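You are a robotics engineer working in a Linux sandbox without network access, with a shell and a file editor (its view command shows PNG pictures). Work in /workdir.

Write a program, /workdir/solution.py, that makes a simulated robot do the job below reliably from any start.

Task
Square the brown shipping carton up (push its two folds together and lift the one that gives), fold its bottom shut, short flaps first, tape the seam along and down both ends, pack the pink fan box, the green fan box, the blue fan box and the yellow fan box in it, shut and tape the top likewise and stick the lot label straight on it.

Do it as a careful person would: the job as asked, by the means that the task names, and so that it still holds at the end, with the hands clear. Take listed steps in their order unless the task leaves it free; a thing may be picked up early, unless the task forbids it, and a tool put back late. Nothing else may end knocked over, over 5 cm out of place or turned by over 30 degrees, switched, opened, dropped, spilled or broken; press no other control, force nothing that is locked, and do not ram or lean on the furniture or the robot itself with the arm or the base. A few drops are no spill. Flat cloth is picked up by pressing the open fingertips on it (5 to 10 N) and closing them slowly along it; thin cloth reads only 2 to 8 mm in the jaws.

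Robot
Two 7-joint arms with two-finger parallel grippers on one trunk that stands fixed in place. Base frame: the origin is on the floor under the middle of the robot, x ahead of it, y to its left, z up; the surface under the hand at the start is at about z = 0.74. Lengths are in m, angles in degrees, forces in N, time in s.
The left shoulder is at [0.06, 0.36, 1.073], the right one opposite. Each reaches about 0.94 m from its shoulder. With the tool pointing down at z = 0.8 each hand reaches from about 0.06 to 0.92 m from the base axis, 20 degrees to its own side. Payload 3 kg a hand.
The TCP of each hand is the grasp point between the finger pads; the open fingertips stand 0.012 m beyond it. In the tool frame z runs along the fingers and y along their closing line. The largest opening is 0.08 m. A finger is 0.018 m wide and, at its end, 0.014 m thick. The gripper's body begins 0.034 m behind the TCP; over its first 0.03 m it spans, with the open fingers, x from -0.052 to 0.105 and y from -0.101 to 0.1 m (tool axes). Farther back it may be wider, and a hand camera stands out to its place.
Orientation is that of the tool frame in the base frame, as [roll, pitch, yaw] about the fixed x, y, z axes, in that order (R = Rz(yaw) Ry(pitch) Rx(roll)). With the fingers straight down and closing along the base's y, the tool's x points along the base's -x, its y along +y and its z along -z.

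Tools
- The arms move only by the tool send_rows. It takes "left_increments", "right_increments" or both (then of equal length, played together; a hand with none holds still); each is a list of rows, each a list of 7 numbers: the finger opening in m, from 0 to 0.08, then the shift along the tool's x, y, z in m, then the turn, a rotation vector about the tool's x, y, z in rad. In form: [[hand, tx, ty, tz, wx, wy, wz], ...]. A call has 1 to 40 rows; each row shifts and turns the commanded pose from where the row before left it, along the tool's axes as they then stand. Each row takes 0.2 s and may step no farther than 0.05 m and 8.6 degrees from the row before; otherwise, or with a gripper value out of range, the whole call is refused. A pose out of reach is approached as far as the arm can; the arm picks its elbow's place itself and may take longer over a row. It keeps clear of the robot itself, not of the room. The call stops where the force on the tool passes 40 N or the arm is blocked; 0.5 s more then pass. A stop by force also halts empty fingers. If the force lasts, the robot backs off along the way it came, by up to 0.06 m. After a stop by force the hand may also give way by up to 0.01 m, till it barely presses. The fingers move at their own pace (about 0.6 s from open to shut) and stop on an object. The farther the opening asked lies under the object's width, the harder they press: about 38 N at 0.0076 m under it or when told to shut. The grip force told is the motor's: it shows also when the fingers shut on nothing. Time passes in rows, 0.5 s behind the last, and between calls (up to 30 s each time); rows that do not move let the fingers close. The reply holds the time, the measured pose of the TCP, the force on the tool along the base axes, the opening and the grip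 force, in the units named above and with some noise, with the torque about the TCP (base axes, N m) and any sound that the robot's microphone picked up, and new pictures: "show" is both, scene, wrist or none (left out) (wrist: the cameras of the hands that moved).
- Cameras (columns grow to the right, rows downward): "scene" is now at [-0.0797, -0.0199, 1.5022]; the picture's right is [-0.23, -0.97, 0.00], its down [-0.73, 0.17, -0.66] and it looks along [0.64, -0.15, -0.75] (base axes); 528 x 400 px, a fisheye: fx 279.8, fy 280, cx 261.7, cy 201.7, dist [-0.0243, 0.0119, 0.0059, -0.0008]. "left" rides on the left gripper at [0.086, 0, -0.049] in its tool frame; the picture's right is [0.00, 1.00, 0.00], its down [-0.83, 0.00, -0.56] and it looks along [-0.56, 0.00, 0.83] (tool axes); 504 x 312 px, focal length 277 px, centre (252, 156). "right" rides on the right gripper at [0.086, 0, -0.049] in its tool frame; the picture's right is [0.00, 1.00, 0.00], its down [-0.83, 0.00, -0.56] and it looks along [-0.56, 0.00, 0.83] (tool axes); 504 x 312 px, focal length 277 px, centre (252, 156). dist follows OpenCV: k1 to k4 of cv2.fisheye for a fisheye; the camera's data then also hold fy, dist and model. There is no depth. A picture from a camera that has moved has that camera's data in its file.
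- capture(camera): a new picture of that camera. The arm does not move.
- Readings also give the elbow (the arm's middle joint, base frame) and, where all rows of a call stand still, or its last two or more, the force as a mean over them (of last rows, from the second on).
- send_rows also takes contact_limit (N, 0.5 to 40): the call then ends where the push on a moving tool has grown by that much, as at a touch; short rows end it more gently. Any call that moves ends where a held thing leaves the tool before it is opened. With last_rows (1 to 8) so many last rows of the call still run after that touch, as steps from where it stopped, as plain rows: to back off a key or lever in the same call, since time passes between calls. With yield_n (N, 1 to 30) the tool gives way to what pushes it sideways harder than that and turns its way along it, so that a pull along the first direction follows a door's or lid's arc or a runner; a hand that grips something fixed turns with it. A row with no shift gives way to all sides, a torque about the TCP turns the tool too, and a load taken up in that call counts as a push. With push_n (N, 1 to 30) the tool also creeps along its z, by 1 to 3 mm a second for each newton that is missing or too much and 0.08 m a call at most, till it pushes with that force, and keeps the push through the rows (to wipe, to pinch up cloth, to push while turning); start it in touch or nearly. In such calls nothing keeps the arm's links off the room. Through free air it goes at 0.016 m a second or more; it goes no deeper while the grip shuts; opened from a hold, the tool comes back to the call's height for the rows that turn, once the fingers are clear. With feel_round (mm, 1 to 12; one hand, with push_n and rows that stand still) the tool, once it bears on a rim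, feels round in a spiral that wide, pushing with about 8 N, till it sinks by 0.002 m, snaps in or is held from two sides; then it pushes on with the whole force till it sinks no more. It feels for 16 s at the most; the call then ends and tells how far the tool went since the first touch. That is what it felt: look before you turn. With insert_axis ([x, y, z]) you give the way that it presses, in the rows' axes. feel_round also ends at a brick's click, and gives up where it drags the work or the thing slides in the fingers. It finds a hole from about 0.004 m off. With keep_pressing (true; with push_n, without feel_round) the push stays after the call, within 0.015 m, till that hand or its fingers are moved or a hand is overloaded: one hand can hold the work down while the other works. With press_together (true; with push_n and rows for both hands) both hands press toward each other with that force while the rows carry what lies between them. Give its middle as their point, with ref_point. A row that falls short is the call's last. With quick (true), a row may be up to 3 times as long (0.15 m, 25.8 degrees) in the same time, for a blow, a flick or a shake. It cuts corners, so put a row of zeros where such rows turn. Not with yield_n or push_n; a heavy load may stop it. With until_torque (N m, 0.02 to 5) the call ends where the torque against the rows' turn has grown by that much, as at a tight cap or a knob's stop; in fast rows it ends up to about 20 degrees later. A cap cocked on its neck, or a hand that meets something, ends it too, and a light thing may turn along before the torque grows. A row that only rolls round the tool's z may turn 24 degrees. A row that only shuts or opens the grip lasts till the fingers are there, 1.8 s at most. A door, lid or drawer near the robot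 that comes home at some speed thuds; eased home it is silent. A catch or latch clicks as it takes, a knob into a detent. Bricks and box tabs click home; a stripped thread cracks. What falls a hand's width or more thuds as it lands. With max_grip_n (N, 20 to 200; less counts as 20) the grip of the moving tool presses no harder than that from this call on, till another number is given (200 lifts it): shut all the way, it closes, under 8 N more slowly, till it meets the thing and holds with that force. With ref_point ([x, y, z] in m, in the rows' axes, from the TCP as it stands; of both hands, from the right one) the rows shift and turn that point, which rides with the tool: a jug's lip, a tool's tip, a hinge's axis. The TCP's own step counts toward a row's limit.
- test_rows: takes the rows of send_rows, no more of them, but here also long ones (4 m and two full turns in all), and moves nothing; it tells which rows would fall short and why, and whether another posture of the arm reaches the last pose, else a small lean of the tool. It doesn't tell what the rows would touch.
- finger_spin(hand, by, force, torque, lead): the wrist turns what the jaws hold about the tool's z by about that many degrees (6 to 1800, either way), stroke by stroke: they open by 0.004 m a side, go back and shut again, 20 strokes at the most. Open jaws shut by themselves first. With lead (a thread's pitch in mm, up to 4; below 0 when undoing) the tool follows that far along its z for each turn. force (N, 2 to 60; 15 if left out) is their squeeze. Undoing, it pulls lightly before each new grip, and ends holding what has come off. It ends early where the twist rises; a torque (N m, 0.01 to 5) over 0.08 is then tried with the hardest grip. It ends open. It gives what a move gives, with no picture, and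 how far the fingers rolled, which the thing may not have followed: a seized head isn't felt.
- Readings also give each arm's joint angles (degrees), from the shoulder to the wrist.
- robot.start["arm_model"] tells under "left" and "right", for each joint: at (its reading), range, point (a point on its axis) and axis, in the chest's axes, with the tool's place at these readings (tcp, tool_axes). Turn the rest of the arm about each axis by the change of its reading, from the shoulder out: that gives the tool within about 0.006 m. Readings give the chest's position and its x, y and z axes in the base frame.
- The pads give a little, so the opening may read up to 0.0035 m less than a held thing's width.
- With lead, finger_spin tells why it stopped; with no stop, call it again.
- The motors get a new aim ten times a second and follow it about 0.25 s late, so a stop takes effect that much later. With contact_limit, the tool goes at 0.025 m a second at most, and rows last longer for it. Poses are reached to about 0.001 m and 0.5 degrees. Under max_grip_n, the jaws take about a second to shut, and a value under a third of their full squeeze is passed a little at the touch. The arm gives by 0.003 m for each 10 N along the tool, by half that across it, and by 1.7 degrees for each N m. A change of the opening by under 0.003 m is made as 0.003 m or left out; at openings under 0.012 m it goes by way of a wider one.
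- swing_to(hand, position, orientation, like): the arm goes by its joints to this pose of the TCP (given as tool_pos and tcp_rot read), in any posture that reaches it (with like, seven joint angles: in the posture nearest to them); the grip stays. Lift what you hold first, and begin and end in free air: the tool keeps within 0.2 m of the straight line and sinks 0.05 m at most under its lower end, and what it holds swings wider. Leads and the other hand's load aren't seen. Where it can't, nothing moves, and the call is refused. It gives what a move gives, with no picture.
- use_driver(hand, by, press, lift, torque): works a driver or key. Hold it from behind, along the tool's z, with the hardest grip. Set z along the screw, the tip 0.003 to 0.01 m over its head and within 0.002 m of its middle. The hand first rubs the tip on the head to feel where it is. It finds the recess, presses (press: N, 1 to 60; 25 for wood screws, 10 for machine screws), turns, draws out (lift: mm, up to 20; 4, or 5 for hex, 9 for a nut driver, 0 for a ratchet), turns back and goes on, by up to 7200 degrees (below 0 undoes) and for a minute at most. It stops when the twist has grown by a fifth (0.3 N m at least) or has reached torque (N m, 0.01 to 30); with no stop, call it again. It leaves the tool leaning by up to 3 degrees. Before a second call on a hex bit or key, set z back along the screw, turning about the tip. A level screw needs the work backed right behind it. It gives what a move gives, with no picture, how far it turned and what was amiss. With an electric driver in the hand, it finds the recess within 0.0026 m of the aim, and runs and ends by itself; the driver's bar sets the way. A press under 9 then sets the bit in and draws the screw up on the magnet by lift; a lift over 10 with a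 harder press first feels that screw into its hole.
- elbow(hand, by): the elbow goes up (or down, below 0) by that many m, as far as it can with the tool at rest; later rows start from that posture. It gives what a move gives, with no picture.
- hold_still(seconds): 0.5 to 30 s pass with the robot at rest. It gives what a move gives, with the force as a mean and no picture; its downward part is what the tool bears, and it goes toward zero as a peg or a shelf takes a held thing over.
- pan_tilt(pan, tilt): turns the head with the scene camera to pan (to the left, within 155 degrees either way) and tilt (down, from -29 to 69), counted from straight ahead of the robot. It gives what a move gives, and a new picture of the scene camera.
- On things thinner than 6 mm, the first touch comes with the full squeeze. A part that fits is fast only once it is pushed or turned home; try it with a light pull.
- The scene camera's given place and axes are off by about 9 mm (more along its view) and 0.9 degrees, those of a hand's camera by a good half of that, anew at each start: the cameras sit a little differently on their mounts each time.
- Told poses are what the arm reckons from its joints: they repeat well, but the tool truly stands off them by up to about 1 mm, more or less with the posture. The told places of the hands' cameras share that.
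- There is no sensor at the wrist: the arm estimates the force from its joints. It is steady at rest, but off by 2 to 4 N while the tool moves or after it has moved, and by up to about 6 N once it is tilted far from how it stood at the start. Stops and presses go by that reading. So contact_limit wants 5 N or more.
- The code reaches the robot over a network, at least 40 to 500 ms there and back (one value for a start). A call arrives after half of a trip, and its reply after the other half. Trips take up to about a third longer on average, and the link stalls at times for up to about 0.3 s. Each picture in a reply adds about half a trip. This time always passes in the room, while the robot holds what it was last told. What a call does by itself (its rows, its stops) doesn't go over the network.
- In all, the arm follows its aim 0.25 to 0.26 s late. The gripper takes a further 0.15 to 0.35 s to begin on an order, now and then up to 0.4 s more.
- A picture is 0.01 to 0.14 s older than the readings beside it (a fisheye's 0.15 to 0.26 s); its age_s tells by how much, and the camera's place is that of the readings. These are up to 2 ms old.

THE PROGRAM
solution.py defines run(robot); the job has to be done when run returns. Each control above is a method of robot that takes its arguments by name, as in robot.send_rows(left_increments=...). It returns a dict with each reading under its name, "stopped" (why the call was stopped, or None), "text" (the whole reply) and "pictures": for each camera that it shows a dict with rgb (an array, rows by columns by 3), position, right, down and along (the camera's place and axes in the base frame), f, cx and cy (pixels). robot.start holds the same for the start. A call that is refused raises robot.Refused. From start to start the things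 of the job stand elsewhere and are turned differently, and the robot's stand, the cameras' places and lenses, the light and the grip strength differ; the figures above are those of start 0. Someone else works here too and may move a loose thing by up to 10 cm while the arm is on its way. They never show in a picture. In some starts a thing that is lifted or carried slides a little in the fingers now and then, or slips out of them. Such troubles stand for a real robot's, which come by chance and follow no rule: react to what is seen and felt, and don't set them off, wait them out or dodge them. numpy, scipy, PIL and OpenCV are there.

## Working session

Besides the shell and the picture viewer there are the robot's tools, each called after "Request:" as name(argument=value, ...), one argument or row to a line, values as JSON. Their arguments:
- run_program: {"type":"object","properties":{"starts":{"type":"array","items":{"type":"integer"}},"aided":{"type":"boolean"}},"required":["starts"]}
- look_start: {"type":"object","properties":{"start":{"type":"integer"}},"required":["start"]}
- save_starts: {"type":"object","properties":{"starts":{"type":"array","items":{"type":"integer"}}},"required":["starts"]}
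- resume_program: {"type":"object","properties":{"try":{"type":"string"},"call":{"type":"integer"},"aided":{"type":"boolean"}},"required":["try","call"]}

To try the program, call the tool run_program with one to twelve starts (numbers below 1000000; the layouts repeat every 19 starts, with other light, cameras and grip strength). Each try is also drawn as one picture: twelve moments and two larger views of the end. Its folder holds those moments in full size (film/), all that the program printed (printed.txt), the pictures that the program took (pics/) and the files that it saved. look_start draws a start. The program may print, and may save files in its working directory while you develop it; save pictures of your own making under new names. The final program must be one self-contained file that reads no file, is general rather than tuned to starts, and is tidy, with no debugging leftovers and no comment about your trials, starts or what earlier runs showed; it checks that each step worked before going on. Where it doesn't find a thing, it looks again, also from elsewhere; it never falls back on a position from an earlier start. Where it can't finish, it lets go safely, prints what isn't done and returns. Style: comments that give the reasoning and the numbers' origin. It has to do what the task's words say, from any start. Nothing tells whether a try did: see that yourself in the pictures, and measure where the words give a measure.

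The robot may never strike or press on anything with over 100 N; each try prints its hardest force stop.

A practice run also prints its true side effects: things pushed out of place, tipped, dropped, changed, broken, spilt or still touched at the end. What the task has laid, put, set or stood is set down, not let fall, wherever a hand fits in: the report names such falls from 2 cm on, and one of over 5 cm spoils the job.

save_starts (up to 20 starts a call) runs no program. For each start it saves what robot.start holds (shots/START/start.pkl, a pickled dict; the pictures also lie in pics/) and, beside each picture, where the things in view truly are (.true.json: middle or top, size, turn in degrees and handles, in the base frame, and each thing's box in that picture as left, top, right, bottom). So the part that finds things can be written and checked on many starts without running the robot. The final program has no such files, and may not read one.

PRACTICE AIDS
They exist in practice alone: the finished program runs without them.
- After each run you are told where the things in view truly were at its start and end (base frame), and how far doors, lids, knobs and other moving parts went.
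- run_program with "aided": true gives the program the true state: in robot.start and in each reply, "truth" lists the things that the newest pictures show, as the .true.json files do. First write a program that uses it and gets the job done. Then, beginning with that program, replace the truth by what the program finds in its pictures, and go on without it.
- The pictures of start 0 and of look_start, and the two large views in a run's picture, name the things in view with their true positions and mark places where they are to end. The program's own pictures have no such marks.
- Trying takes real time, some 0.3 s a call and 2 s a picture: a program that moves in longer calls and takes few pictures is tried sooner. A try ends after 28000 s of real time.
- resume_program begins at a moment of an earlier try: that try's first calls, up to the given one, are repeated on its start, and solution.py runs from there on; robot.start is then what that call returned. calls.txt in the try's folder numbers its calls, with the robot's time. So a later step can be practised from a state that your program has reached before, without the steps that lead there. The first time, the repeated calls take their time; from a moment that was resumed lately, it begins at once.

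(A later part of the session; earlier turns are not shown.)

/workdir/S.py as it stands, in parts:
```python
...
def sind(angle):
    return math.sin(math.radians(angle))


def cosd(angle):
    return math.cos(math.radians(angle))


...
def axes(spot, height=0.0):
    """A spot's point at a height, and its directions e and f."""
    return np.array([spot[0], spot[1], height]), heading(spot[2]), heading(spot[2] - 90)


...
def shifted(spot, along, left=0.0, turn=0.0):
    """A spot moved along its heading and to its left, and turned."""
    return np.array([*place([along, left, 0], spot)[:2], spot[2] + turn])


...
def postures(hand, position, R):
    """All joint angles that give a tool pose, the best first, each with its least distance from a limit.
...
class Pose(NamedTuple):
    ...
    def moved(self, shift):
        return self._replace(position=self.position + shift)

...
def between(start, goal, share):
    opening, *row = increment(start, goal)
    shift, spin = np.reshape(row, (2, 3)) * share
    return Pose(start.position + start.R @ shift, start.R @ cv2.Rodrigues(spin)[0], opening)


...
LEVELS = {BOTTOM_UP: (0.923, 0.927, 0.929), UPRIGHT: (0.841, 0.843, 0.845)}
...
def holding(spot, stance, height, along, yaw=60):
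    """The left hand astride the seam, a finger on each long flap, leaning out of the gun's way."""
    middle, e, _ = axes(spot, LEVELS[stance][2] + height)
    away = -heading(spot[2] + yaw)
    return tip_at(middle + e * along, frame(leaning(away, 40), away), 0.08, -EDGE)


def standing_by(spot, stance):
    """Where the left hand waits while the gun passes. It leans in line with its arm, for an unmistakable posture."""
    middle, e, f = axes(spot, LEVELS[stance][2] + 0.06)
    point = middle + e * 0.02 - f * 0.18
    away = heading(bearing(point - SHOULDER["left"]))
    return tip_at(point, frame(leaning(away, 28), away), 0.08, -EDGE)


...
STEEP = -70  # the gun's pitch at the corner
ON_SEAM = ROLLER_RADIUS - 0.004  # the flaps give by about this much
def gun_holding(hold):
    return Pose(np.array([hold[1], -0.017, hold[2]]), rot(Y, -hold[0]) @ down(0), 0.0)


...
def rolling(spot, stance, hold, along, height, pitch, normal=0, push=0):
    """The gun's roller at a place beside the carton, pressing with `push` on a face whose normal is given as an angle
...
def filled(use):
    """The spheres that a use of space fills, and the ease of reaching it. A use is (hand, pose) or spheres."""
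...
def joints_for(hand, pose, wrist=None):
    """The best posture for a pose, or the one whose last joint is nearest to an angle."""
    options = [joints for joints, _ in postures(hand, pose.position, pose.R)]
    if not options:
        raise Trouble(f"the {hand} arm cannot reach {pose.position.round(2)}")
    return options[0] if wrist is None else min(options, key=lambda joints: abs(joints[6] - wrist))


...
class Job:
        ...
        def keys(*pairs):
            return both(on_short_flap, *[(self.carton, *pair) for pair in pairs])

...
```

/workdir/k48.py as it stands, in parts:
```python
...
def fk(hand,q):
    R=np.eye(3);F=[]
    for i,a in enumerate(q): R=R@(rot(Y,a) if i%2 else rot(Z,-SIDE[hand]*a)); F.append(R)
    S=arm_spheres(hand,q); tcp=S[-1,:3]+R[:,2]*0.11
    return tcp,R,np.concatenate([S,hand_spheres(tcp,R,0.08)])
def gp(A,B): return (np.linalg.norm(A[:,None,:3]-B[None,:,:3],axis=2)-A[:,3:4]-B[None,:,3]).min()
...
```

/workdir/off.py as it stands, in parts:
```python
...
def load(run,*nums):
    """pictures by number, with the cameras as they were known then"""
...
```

```bash
cd /workdir; cat runs/098*/log.txt | sed 's/ J\[[^]]*\]//g' | grep "stick\|STICK\|ROLLER\|tape_from\|FIT gun ..p..._l\|LETGO\|STOP\|withdraw" | grep -v "fly:" | sed 's/send_ //; s/\[0.4[0-9]*, -0.1[0-9]*, 0.87[0-9]\] -111.0 90//' | cut -c1-150 | head -120
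```

```text
FIT gun ['p004_l'] [87.9215 -0.1302  0.0022] m0.60 n75 | true [0.353, -0.297, 1.178] 95.0 92 TRUEHOLD 88.2 -0.1306 0.0010
  370.9 tape>tape_from_left:1930 R [ 0.62  -0.082  1.195] F[-1  0 -3] o0.022   
  381.4 tape_from_left>start_strip:1911 R [ 0.586 -0.038  1.15 ] F[ 0  0 -3] o0.022   
  385.0 start_strip>stick:1897 R [ 0.566 -0.091  1.158] F[ 2  4 -4] o0.024   
     ROLLER 14.5 along 0.1326 h -0.0476 across 0.0026 lean 11.1 side 0 
  386.1 start_strip>stick:1897 R [ 0.567 -0.091  1.158] F[ 2  4 -4] o0.025   
     ROLLER 17.0 along 0.1340 h -0.0457 across 0.0050 lean 11.5 side 1 
  387.1 start_strip>stick:1897 R [ 0.567 -0.091  1.16 ] F[ 2  4 -4] o0.026   
     ROLLER 19.5 along 0.1335 h -0.0446 across 0.0036 lean 11.3 side 0 
  388.1 start_strip>stick:1897 R [ 0.567 -0.089  1.161] F[ 1  4 -4] o0.026   
     ROLLER 22.0 along 0.1331 h -0.0434 across 0.0038 lean 10.8 side 0 
  389.1 start_strip>stick:1897 R [ 0.568 -0.088  1.163] F[ 2  4 -4] o0.026   
     ROLLER 24.5 along 0.1317 h -0.0422 across 0.0043 lean 10.2 side 0 
     ROLLER end along 0.1317 h -0.0422 across 0.0043 lean 10.2 side 0 
   STICK None
  392.1 start_strip>stick:1897 R [ 0.554 -0.118  1.178] F[ 3  4 -4] o0.027 rip  
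     ROLLER end along 0.1328 h -0.0231 across 0.0009 lean 17.5 side -0 
   STICK 25.0
  394.1 start_strip>stick:1897 R [ 0.549 -0.132  1.193] F[ 3  6 -3] o0.027 rip  
     ROLLER end along 0.1306 h -0.0062 across 0.0021 lean 19.9 side 0 
   STICK 25.0
  399.7 tape_from_left>start_strip:1915 R [ 0.543 -0.151  1.218] F[-1  0 -4] o0.022   
  400.9 start_strip>stick:1897 R [ 0.54  -0.158  1.213] F[0 1 2] o0.022 rip  
     ROLLER end along 0.1036 h 0.0108 across 0.0015 lean 19.7 side -0 
   STICK 0.0145
  403.1 tape_from_left>start_strip:1923 R [ 0.53  -0.182  1.212] F[2 1 3] o0.022 rip  
  415.2 tape>tape_from_left:1934 R [ 0.438 -0.439  1.181] F[1 0 4] o0.023   
  418.2 tape>tape_from_left:1935 R [ 0.421 -0.484  1.26 ] F[-1  1 -3] o0.022   
FIT gun ['p009_l'] [97.0394 -0.1445  0.0003] m0.67 n69 | true [0.331, -0.295, 1.165] 111.0 100 TRUEHOLD 97.3 -0.1448 -0.0003
FIT gun ['p017_l'] [86.001  -0.1288  0.002 ] m0.53 n66 | true [0.355, -0.3, 1.181] 92.0 91 TRUEHOLD 87.1 -0.1278 0.0000
  513.2 tape>tape_from_left:1930 R [ 0.612 -0.083  1.197] F[ 0  0 -4] o0.022   
  523.7 tape_from_left>start_strip:1911 R [ 0.59  -0.039  1.152] F[ 0 -1 -2] o0.022   
  527.3 start_strip>stick:1897 R [ 0.569 -0.093  1.158] F[ 2  3 -3] o0.024   
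     ROLLER 14.2667 along 0.1321 h -0.0436 across 0.0012 lean 11.3 side -0 
  528.3 start_strip>stick:1897 R [ 0.57  -0.094  1.16 ] F[ 2  2 -3] o0.025   
     ROLLER 16.7667 along 0.1329 h -0.0418 across -0.0008 lean 11.6 side -1 
  529.3 start_strip>stick:1897 R [ 0.57  -0.092  1.162] F[ 1  3 -3] o0.025   
     ROLLER 19.2667 along 0.1334 h -0.0406 across 0.0017 lean 11.3 side -0 
  530.5 start_strip>stick:1897 R [ 0.57  -0.091  1.163] F[ 1  3 -3] o0.026   
     ROLLER 21.7667 along 0.1334 h -0.0396 across 0.0017 lean 11.3 side -0 
  531.5 start_strip>stick:1897 R [ 0.571 -0.09   1.164] F[ 1  3 -3] o0.026   
     ROLLER 24.2667 along 0.1315 h -0.0384 across 0.0009 lean 10.6 side -0 
     ROLLER end along 0.1315 h -0.0384 across 0.0009 lean 10.6 side -0 
   STICK None
  534.3 start_strip>stick:1897 R [ 0.558 -0.121  1.18 ] F[ 2  4 -4] o0.027 rip, rip  
     ROLLER end along 0.1321 h -0.0191 across 0.0003 lean 17.5 side -0 
   STICK 24.766666666666666
  536.3 start_strip>stick:1897 R [ 0.553 -0.134  1.194] F[ 2  3 -3] o0.027   
     ROLLER 24.7667 along 0.1312 h -0.0022 across -0.0013 lean 20.5 side -1 
     ROLLER end along 0.1312 h -0.0022 across -0.0013 lean 20.5 side -1 
   STICK None
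  542.0 tape_from_left>start_strip:1915 R [ 0.545 -0.152  1.22 ] F[ 0  1 -3] o0.022   
  543.2 start_strip>stick:1897 R [ 0.542 -0.159  1.213] F[ 1  1 -3] o0.022   
     ROLLER 0.0145 along 0.1009 h 0.0128 across -0.0041 lean 19.5 side -1 
  544.2 start_strip>stick:1897 R [ 0.542 -0.158  1.211] F[0 0 1] o0.022   
     ROLLER 0.0115 along 0.1022 h 0.0118 across -0.0036 lean 19.5 side -1 
  545.2 start_strip>stick:1897 R [ 0.543 -0.158  1.211] F[0 0 6] o0.022 rip  
     ROLLER end along 0.1070 h 0.0118 across -0.0025 lean 20.5 side -1 
   STICK 0.008499999999999999
  547.4 tape_from_left>start_strip:1923 R [ 0.533 -0.182  1.209] F[0 3 6] o0.022 rip  
  559.7 tape>tape_from_left:1934 R [ 0.436 -0.434  1.176] F[-2  1  0] o0.023 snap  
  562.7 tape>tape_from_left:1935 R [ 0.42  -0.479  1.255] F[-2  1 -4] o0.022   
FIT gun ['p022_l'] [91.8629 -0.1391  0.0006] m0.52 n61 | true [0.343, -0.296, 1.171] 102.0 95 TRUEHOLD 92.1 -0.1386 -0.0002
FIT gun ['p030_l'] [87.9292 -0.1304  0.0014] m0.63 n80 | true [0.353, -0.299, 1.18] 95.0 93 TRUEHOLD 88.4 -0.1301 0.0010
  657.7 tape>tape_from_left:1930 R [ 0.61  -0.084  1.198] F[ 0  1 -3] o0.022   
  668.1 tape_from_left>start_strip:1911 R [ 0.59  -0.04   1.153] F[ 0  1 -4] o0.022   
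  671.9 start_strip>stick:1897 R [ 0.57  -0.094  1.16 ] F[ 1  4 -3] o0.024   
     ROLLER 14.5 along 0.1312 h -0.0435 across 0.0003 lean 10.9 side -0 
  672.9 start_strip>stick:1897 R [ 0.571 -0.094  1.161] F[ 1  4 -4] o0.025 rip  
     ROLLER end along 0.1320 h -0.0436 across 0.0027 lean 11.1 side 0 
   STICK 17.0
  675.5 start_strip>stick:1897 R [ 0.558 -0.122  1.176] F[ 1  4 -3] o0.025 rip  
     ROLLER end along 0.1343 h -0.0242 across 0.0003 lean 18.3 side -0 
   STICK 18.5
  677.5 start_strip>stick:1897 R [ 0.553 -0.134  1.191] F[ 1  5 -3] o0.026 rip  
     ROLLER end along 0.1314 h -0.0062 across 0.0016 lean 20.4 side 0 
   STICK 20.0
  682.9 tape_from_left>start_strip:1915 R [ 0.547 -0.153  1.222] F[-1  2 -4] o0.022   
  684.2 start_strip>stick:1897 R [ 0.544 -0.16   1.214] F[-1  1 -3] o0.022   
     ROLLER 0.0145 along 0.1005 h 0.0138 across 0.0014 lean 19.2 side -0 
  685.2 start_strip>stick:1897 R [ 0.544 -0.16   1.212] F[-1  1 -1] o0.022 rip  
     ROLLER end along 0.1031 h 0.0118 across 0.0014 lean 19.7 side -0 
   STICK 0.0115
  687.4 tape_from_left>start_strip:1923 R [ 0.535 -0.184  1.211] F[0 1 2] o0.022 rip  
  699.5 tape>tape_from_left:1934 R [ 0.438 -0.437  1.181] F[0 1 3] o0.022   
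  702.5 tape>tape_from_left:1935 R [ 0.421 -0.483  1.258] F[ 0  2 -5] o0.022   
FIT gun ['p035_l'] [92.8153 -0.1383  0.0009] m0.75 n88 | true [0.342, -0.295, 1.172] 104.0 96 TRUEHOLD 93.0 -0.1385 0.0001
  730.0 tape>tape_from_right:1942 R [ 0.466 -0.362  1.224] F[ 0  0 -2] o0.022   
  730.8 tape>tape_from_right:1942 R [ 0.469 -0.351  1.209] F[-1 -1 -3] o0.022   
  741.9 tape_from_right>start_strip:1911 R [ 0.462 -0.362  1.16 ] F[ 0  0 -4] o0.022   
  745.6 start_strip>stick:1897 R [ 0.483 -0.31   1.166] F[-3 -4 -4] o0.024   
     ROLLER 14.4611 along -0.2729 h 0.0085 across 0.0003 lean -31.9 side -0 
  746.6 start_strip>stick:1897 R [ 0.483 -0.31   1.167] F[-2 -4 -4] o0.024   
     ROLLER 16.9611 along -0.2713 h 0.0080 across 0.0021 lean -31.1 side 0 
  747.6 start_strip>stick:1897 R [ 0.482 -0.311  1.168] F[-2 -3 -4] o0.025   
     ROLLER 19.4611 along -0.2708 h 0.0079 across 0.0006 lean -30.6 side -0 
  748.6 start_strip>stick:1897 R [ 0.482 -0.312  1.17 ] F[-2 -2 -4] o0.026   
     ROLLER 21.9611 along -0.2723 h 0.0086 across 0.0015 lean -30.9 side 0 
  749.6 start_strip>stick:1897 R [ 0.482 -0.313  1.172] F[-1 -2 -4] o0.026   
     ROLLER 24.4611 along -0.2718 h 0.0099 across 0.0010 lean -30.6 side -0 
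     ROLLER end along -0.2718 h 0.0099 across 0.0010 lean -30.6 side -0 
   STICK None
  752.8 start_strip>stick:1897 R [ 0.494 -0.282  1.188] F[-2 -3 -4] o0.026 rip  
     ROLLER end along -0.2654 h 0.0456 across 0.0006 lean -37.5 side -0 
   STICK 24.96111111111111
  754.8 start_strip>stick:1897 R [ 0.5   -0.268  1.201] F[-2 -3 -3] o0.026 rip  
     ROLLER end along -0.2610 h 0.0687 across -0.0016 lean -40.3 side -1 
   STICK 24.96111111111111
  760.2 tape_from_right>start_strip:1915 R [ 0.507 -0.248  1.229] F[ 1 -1 -4] o0.022   
  761.4 start_strip>stick:1897 R [ 0.51  -0.242  1.221] F[ 1  0 -2] o0.022 rip  
     ROLLER end along -0.2356 h 0.0878 across -0.0006 lean -40.8 side -0 
   STICK 0.0145
  763.6 tape_from_right>start_strip:1923 R [ 0.519 -0.216  1.22 ] F[-1  0  0] o0.022 rip  
  770.1 tape>tape_from_right:1944 R [ 0.52  -0.217  1.302] F[-1  0 -4] o0.022   
  777.5 tape>tape_from_right:1945 R [ 0.46  -0.376  1.269] F[ 0  1 -3] o0.022 snap  
FIT gun ['p039_l'] [92.352  -0.1438  0.0006] m0.74 n95 | true [0.343, -0.292, 1.166] 103.0 96 TRUEHOLD 92.6 -0.1446 -0.0001
FIT gun ['p047_l'] [88.5875 -0.1314  0.0027] m0.60 n71 | true [0.35, -0.298, 1.182] 97.0 93 TRUEHOLD 89.4 -0.1314 0.0010
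  875.6 tape>tape_from_left:1930 R [ 0.611 -0.085  1.201] F[ 0  0 -4] o0.022   
  886.2 tape_from_left>start_strip:1911 R [ 0.591 -0.042  1.157] F[ 0  0 -3] o0.022   
  889.9 start_strip>stick:1897 R [ 0.57  -0.095  1.163] F[ 1  4 -3] o0.024   
```

View /workdir/runs/098_start19/film.png

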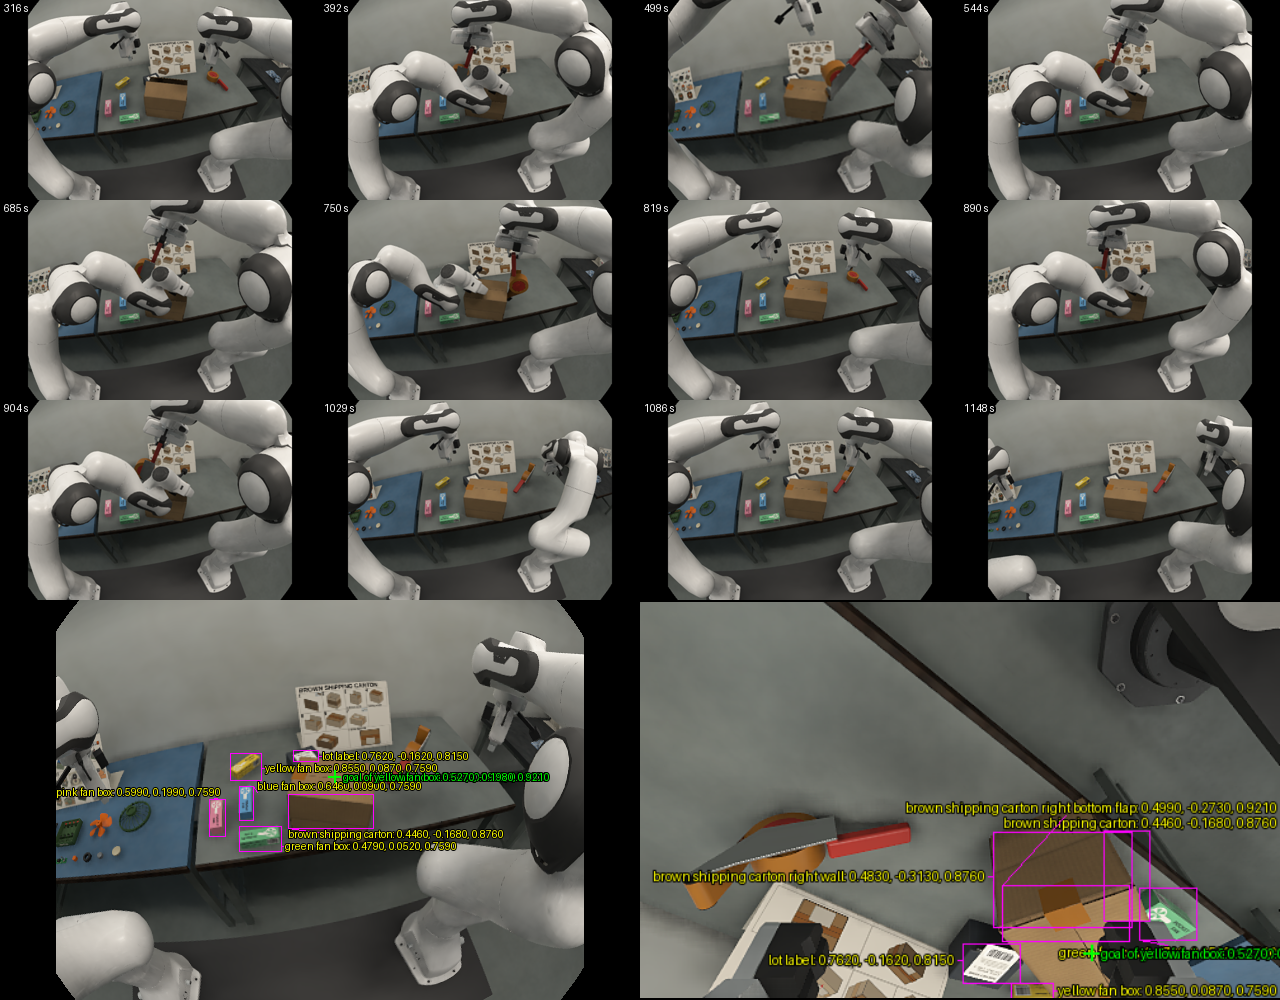

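```bash
cd /workdir; awk '$1>402 && $1<416 || /FIT card ..p008/ || /FIT card ..p021/ || /FIT card ..p034/' runs/098*/log.txt | grep -v "^STEP\|ROLLER\|STICK" | cut -c1-190; echo; awk '$1>900 && $1<965' runs/098*/log.txt | grep -v "^STEP\|ROLLER\|STICK\|FIT\|LETGO" | sed 's/ J\[[^]]*\]//g' | cut -c1-150 | head -24; python - <<'E'
import pickle,cv2,numpy as np
ims=[]
for t in ('p007_right','p008_right','p021_right'):
    d=pickle.load(open(f'runs/098_start19/{t}.pkl','rb')); ims.append(d['data']['rgb'][:,:,::-1])
cv2.imwrite('v/a.png',np.hstack(ims))
E
```

```text
  403.1 send_ tape_from_left>start_strip:1923 R [ 0.53  -0.182  1.212] F[2 1 3] o0.022 J[-27 -22  35 120  33  73  20] rip  
  404.1 send_ start_strip>release_carton:1891 L [ 0.508 -0.269  0.968] F[-1 -1 -5] o0.080 J[  48   34    4  100  -28    6 -153]   
  406.9 send_ release_carton>glide:1376 L [ 0.363 -0.112  1.004] F[ 1 -1 -3] o0.080 J[  31   -1   26  141    0   11 -180] snap  
FIT card ['p008_r'] [ 0.5293 -0.1965 68.6717] m0.67 n45 | true [0.447, -0.168, 0.876] -111.0 90 bbf=90.4 bw=90.9 fbf=90.4 ftf=2.2 lbf=92.1 ltf=0.0 lw=89.1 rbf=92.2 rw=89.1
  415.2 send_ tape>tape_from_left:1934 R [ 0.438 -0.439  1.181] F[1 0 4] o0.023 J[-34 -30   4 135  37  85 -17]   
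FIT card ['p021_r'] [ 0.5277 -0.1957 68.7748] m0.65 n44 | true [0.446, -0.167, 0.876] -111.0 90 bbf=90.4 bw=90.8 fbf=90.4 ftf=2.7 lbf=92.9 ltf=0.0 lw=89.1 rbf=92.4 rtf=-0.0 rw=89.2
FIT card ['p034_r'] [ 0.5277 -0.1959 68.9072] m0.65 n43 | true [0.445, -0.167, 0.876] -111.0 90 bbf=90.4 btf=0.7 bw=90.8 fbf=90.4 ftf=2.4 lbf=93.1 ltf=0.0 lw=89.2 rbf=92.3 rtf=-0.0 rw=89.2

  900.9 send_ tape_from_left>start_strip:1915 R [ 0.546 -0.156  1.224] F[ 1  1 -4] o0.022   
  902.1 send_ start_strip>stick:1897 R [ 0.544 -0.163  1.216] F[ 0  1 -4] o0.022   
  903.1 send_ start_strip>stick:1897 R [ 0.544 -0.162  1.214] F[-1  1 -4] o0.022   
  904.1 send_ start_strip>stick:1897 R [ 0.545 -0.161  1.212] F[-1  0 -1] o0.022 rip  
  906.5 send_ tape_from_left>start_strip:1923 R [ 0.536 -0.186  1.212] F[0 1 2] o0.022 rip  
  907.5 send_ start_strip>release_carton:1891 L [ 0.5   -0.269  0.97 ] F[-1  0 -3] o0.080   
  910.3 send_ release_carton>glide:1376 L [ 0.368 -0.116  1.004] F[-1 -1  0] o0.080 snap  
  918.6 send_ tape>tape_from_left:1934 R [ 0.439 -0.437  1.18 ] F[-1  2  2] o0.022   
  921.6 send_ tape>tape_from_left:1935 R [ 0.422 -0.483  1.258] F[ 0  2 -4] o0.022   
  923.4 send_ tape>measure_hold:1835 R [ 0.293 -0.54   1.217] F[-1  2 -3] o0.022   
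  924.6 send_ rise>glide:1376 L [ 0.367 -0.117  1.101] F[ 0  0 -2] o0.080   
  928.0 swing measure_hold>fly:1389 L [ 0.594 -0.02   1.146] F[-3 -1 -2] o0.080   
  928.8 send_ measure_hold>fly:1391 L [ 0.595 -0.019  1.145] F[-3 -1 -2] o0.080   
  931.8 send_ tape>measure_hold:1838 L [ 0.398 -0.166  1.347] F[ 1  1 -2] o0.080 R [ 0.36  -0.387  1.276] F[-2  1 -4] o0.022   
  934.8 send_ tape>measure_hold:1840 L [ 0.594 -0.019  1.145] F[-1  0  0] o0.080 R [ 0.292 -0.54   1.217] F[ 0  1 -4] o0.022   
  939.3 send_ tape>return_gun:1851 R [ 0.781 -0.712  1.121] F[0 0 1] o0.000 thud  STOP stopped in row 19 (right hand): the held thing left the tool; t
  942.0 swing park>fly:1389 L [0.4  0.4  1.14] F[ 0 -1 -3] o0.080   
  942.8 send_ park>fly:1391 L [0.4   0.4   1.141] F[-1  0 -2] o0.080   
  945.6 swing park>fly:1389 R [ 0.36 -0.58  1.16] F[-1  0  0] o0.000   
  946.6 send_ park>fly:1391 R [ 0.361 -0.58   1.16 ] F[-2  0  0] o0.000   
  949.0 swing measure>fly:1389 L [ 0.595 -0.02   1.146] F[ 0  0 -2] o0.080   
  950.6 swing measure>fly:1389 R [ 0.461 -0.373  1.146] F[0 0 0] o0.000   
  951.9 send_ measure>fly:1391 L [ 0.593 -0.02   1.146] F[ 0  0 -2] o0.080 R [ 0.46  -0.373  1.146] F[0 1 0] o0.080   
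  954.4 swing park>fly:1389 R [ 0.359 -0.58   1.16 ] F[1 0 1] o0.080   
```

View /workdir/v/a.png

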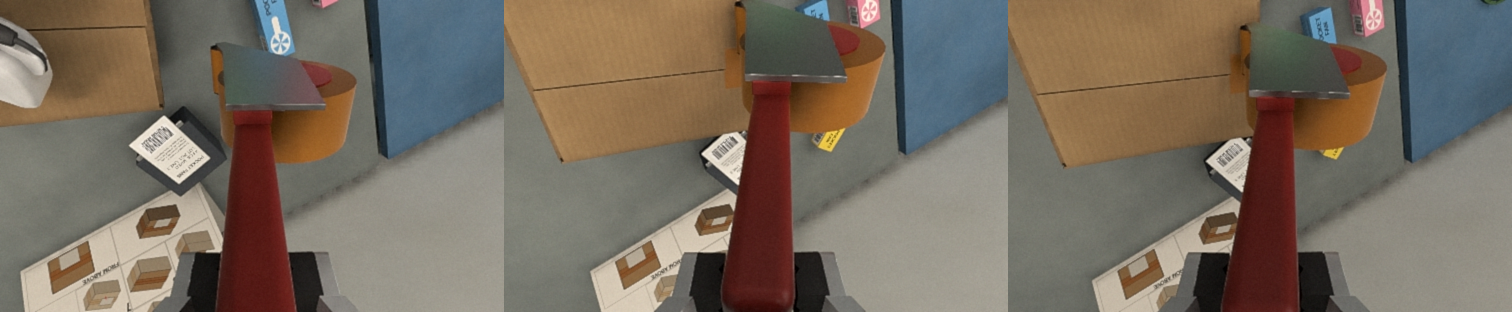

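```bash
cd /workdir; grep -n "def hand_spheres" -A16 src/*.py | cut -c1-200; cat k51.py | head -50
```

```text
src/a_base.py:138:def hand_spheres(position, R, opening):
src/a_base.py-139-    """Spheres (x, y, z, radius) that fill a hand: its body, the block and the camera on it, and the fingers."""
src/a_base.py-140-    spheres = [(x, y, z, 0.018) for x in (-0.014, 0.014) for y in np.linspace(-0.084, 0.084, 7) for z in (-0.052, -0.082)]
src/a_base.py-141-    spheres += [(-0.034, y, -0.062, 0.019) for y in (-0.015, 0.015)] + [(0.048, 0, -0.066, 0.018), (0.084, 0, -0.052, 0.026)]
src/a_base.py-142-    spheres += [(0, side * (opening / 2 + radius), z, radius) for side in (1, -1)
src/a_base.py-143-                for z, radius in ((0.004, 0.008), (-0.008, 0.009), (-0.023, 0.012))]
src/a_base.py-144-    spheres = np.array(spheres)
src/a_base.py-145-    return np.column_stack([position + spheres[:, :3] @ R.T, spheres[:, 3]])
src/a_base.py-146-
src/a_base.py-147-
src/a_base.py-148-def postures(hand, position, R):
src/a_base.py-149-    """All joint angles that give a tool pose, the best first, each with its least distance from a limit.
src/a_base.py-150-
src/a_base.py-151-    The last joint is swept through its range; the other six then follow in closed form.
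src/a_base.py-152-    """
src/a_base.py-153-    def dot(a, b):
src/a_base.py-154-        return (a * b).sum(-1, keepdims=True)
from k49 import *
def who(A,B):
    D=np.linalg.norm(A[:,None,:3]-B[None,:,:3],axis=2)-A[:,3:4]-B[None,:,3]; i,j=np.unravel_index(D.argmin(),D.shape); return round(float(D.min()),3),int(i),int(j),len(B)
for w,st,p,his in C[:2]+C[-2:]:
    f=axes(w)[2]; A=fk('left',his[0][0])[2]
    print(w,st==BOTTOM_UP,who(A,his[0][1]))
    for k,far in (((0.18,-0.03,-80),0.04),((0.18,0,-70),0),((0.18,-0.03,-70),0),((0.17,-0.04,-75),0.02),((0.19,0.075,-60),0)):
        P=rolling(w,st,hold,*k).moved(f*far); print('   ',k,far,who(A,R_(P)),round(posture('right',P.position,P.R)[1]))
    for yaw in (50,60):
      for h in (0.075,0,-0.014):
        q=joints_for('left',holding(w,st,h,-0.075,yaw),-175); print('   hold',yaw,h,who(fk('left',q)[2],his[0][1]),who(fk('left',q)[2],R_(on_end(w,st,hold,*CLIMB[0]))),who(fk('left',q)[2],R_(on_end(w,st,hold,*CLIMB[-1]))),who(fk('left',q)[2],R_(on_end(w,st,hold,0.048,25))),who(fk('left',q)[2],his[0][2]))
```

```bash
cd /workdir; cat k48.py | head -30; echo ...; cat k49.py | head -30
```

```text
from k43 import *
def fk(hand,q):
    R=np.eye(3);F=[]
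    for i,a in enumerate(q): R=R@(rot(Y,a) if i%2 else rot(Z,-SIDE[hand]*a)); F.append(R)
    S=arm_spheres(hand,q); tcp=S[-1,:3]+R[:,2]*0.11
    return tcp,R,np.concatenate([S,hand_spheres(tcp,R,0.08)])
def gp(A,B): return (np.linalg.norm(A[:,None,:3]-B[None,:,:3],axis=2)-A[:,3:4]-B[None,:,3]).min()
def R_(pr): return np.concatenate([filled(('right',pr))[0],gun_spheres(pr)])
if __name__=='__main__':
  for w in sorted({tuple(w.round(3)) for w in W.values()},key=lambda w:w[2]):
    w=np.array(w)
    for st in LEVELS:
        sb=standing_by(w,st); q0=joints_for('left',sb); out=[]
        app=gun_approach(w,st,hold)
        out.append(min(gp(fk('left',q0)[2],R_(p)) for p in app+gun_turning(w,st,hold)))
        for al,pr in ((-0.075,app[-1]),(0.06,rolling(shifted(w,0,0,180),st,hold,0.18,0,-80))):
            q1=joints_for('left',holding(w,st,0.075,al,50),-175); B=R_(pr)
            out.append(min(gp(fk('left',q0+(q1-q0)*s)[2],B) for s in np.linspace(0,1,11)))
            out.append(min(fk('left',q0+(q1-q0)*s)[0][2] for s in np.linspace(0,1,11))-LEVELS[st][2])
        print(w,'B' if st==BOTTOM_UP else 'T',q0.round(),np.round(out,3))
...
from k48 import *
hold=(85,-0.127,0.002)
import k43; k43.hold=hold
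WS=[np.array(w) for w in ((0.5,-0.2,70),(0.565,-0.2,70),(0.535,-0.16,75),(0.468,-0.2,80),(0.594,-0.16,80),(0.498,-0.18,85),(0.6,-0.16,90),(0.434,-0.2,90))]
C=[]
for w in WS:
  for st in LEVELS:
    app=gun_approach(w,st,hold); t=shifted(w,0,0,180)
    seam=[rolling(w,st,hold,a,ON_SEAM,p,90,5.8) for a,p in np.linspace((0.085,STEEP),(-0.114,-55),4)]
    passing=np.concatenate([R_(p) for p in [between(a,b,s) for a,b in zip(app,app[1:]) for s in (0,.5)]+gun_turning(w,st,hold)+seam+[rolling(t,st,hold,0.085,0.1,STEEP)]])
    C.append((w,st,passing,[(joints_for('left',holding(w,st,0.075,al,50),-175),R_(p),R_(p2)) for al,p,p2 in ((-0.075,app[-1],seam[0]),(0.06,rolling(t,st,hold,0.18,0,-80),rolling(t,st,hold,0.085,ON_SEAM,STEEP,90,5.8)))]))
def sb(w,st,a,n,h,lean,dy=0):
    m,e,f=axes(w,LEVELS[st][2]+h); p=m+e*a-f*n; away=heading(bearing(p-SHOULDER['left'])+dy)
    return tip_at(p,frame(leaning(away,lean),away),0.08,-EDGE)
def ev(*k,verbose=False):
    out=[]
    for w,st,passing,his in C:
        p=sb(w,st,*k); q0,m=posture('left',p.position,p.R)
        if q0 is None: return None
        r=[gp(fk('left',q0)[2],passing)]
        for q1,B,B2 in his:
            A=np.concatenate([fk('left',q0+(q1-q0)*s)[2] for s in np.linspace(0,1,7)])
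            r+= [gp(A,B),gp(A,B2)]
        r+=[q0[1]/1000,m/1000]; out.append(r)
        if verbose: print(w,st==BOTTOM_UP,q0.round(),[h[0].round() for h in his],np.round(r,3))
    return np.array(out)
if __name__=='__main__':
  for k in itertools.product((0.05,0,-0.04),(0.16,0.2),(0.075,),(40,)):
    o=ev(*k); print(k,None if o is None else o.min(0).round(3))
  ev(0,0.18,0.075,40,verbose=True)
```

```bash
cd /workdir; grep -n "def gun_spheres" -A8 k4*.py | cut -c1-220 | head -12; cat > k61.py <<'E'
from k48 import *
import k43
hold=np.array((88,-0.138,0.002)); k43.hold=hold
WS=[np.array(w) for w in ((0.5,-0.2,70),(0.565,-0.2,70),(0.535,-0.16,75),(0.468,-0.2,80),(0.594,-0.16,80),(0.498,-0.18,85),(0.6,-0.16,90),(0.434,-0.2,90))]
def gunpts(pr):
    # handle, plate, roll as small spheres in the gun's frame
    P=[(x,-0.017,0,0.016) for x in np.arange(-0.14,-0.02,0.015)]+[(x,y,0.029,0.004) for x in np.arange(-0.02,0.155,0.012) for y in np.arange(-0.06,0.03,0.012)]
    P+=[(0.036+0.032*cosd(a),0.0105+0.032*sind(a),0,0.026) for a in range(0,360,30)]+[(0.1415,-0.0505,z,0.012) for z in (-0.015,0,0.015)]
    P=np.array(P); h=gun_holding(hold)
    return np.column_stack([(P[:,:3]-h.position)@h.R@pr.R.T+pr.position,P[:,3]])
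def track(q,poses):
    out=[]
    for p in poses:
        o=[j for j,_ in postures('left',p.position,p.R)]
        q=min(o,key=lambda j:np.abs(j-q).sum()); out.append(fk('left',q)[2])
    return out
def check(along_gun,vias,held_at,turn):
    res=[]
    for w in WS:
      for st in LEVELS:
        m,e,f=axes(w); pr=rolling(shifted(w,0,0,turn),st,hold,along_gun,ON_SEAM,STEEP,90,5.8)
        G,Rr=gunpts(pr),filled(('right',pr))[0]
        h0=holding(w,st,-0.012,held_at); keys=[h0]+[holding(w,st,h,held_at+a).moved(-f*n) for a,n,h in vias]+[standing_by(w,st)]
        poses=[between(a,b,s) for a,b in zip(keys,keys[1:]) for s in (0,0.25,0.5,0.75)]+keys[-1:]
        S=track(joints_for('left',h0,-160),poses)
        res.append([[gp(s,G) for s in S],[gp(s,Rr) for s in S]])
    r=np.array(res).min(0); print(along_gun,vias,turn,'\n  gun',(r[0]*1000).round().astype(int),'\n  arm',(r[1]*1000).round().astype(int))
if __name__=='__main__':
  check(0.085,[(0,0,0.025)],-0.075,0)
  check(0.108,[(0,0,0.025)],-0.075,0)
  check(0.108,[(0,0,0.02),(0,0.13,0.025)],-0.075,0)
  check(0.108,[(0,0,0.02),(0.02,0.16,0.04)],-0.075,0)
  check(0.085,[(0,0,0.025)],0.06,180)
  check(0.085,[(0,0,0.02),(0,0.13,0.025)],0.06,180)
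E
time python k61.py 2>&1 | tail -20
```

```text
k43.py:3:def gun_spheres(pose):
k43.py-4-    g=gun_holding(hold); pts=np.array([(x,-0.017,0,0.018) for x in np.arange(-0.14,-0.02,0.02)]+[(0.036+0.03*cosd(a),0.0105+0.03*sind(a),0,0.03) for a in range(0,360,45)]+[(0.11,-0.03,0,0.03),(0.1415,-0.05,0,0.0
k43.py-5-    return np.column_stack([(pts[:,:3]-g.position)@g.R@pose.R.T+pose.position,pts[:,3]])
k43.py-6-def pair2(pl,pr,wrist=-175):
k43.py-7-    j=min(postures('left',pl.position,pl.R),key=lambda o:abs(o[0][6]-wrist))[0] if wrist else posture('left',pl.position,pl.R)[0]
k43.py-8-    A=np.concatenate([hand_spheres(pl.position,pl.R,0.08),arm_spheres('left',j)]); B=np.concatenate([filled(('right',pr))[0],gun_spheres(pr)])
k43.py-9-    return (np.linalg.norm(A[:,None,:3]-B[None,:,:3],axis=2)-A[:,3:4]-B[None,:,3]).min()
k43.py-10-def show(tag,f):
k43.py-11-    for st in (BOTTOM_UP,UPRIGHT):
0.085 [(0, 0, 0.025)] 0 
  gun [12 10  8  6  4 -3  7 30 61] 
  arm [67 59 51 43 35 47 69 88 95]
0.108 [(0, 0, 0.025)] 0 
  gun [30 27 24 22 19 15 21 40 66] 
  arm [67 59 51 43 36 40 58 77 95]
0.108 [(0, 0, 0.02), (0, 0.13, 0.025)] 0 
  gun [30 28 25 23 21 37 53 73 96 83 73 68 66] 
  arm [67 60 53 46 40 60 84 81 54 57 67 79 95]
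0.108 [(0, 0, 0.02), (0.02, 0.16, 0.04)] 0 
  gun [ 30  28  25  23  21  35  54  78 109  95  83  73  66] 
  arm [67 60 53 46 40 62 92 70 37 47 62 77 95]
0.085 [(0, 0, 0.025)] 180 
  gun [38 35 32 30 28 15 12 40 79] 
  arm [104  98  91  85  79  90 102 106  95]
0.085 [(0, 0, 0.02), (0, 0.13, 0.025)] 180 
  gun [38 35 33 31 29 39 36 48 69 67 68 72 79] 
  arm [104  99  93  88  82 105 121 130 132 124 115 104  95]
real	0m1.962s
user	0m1.994s
sys	0m0.086s
```

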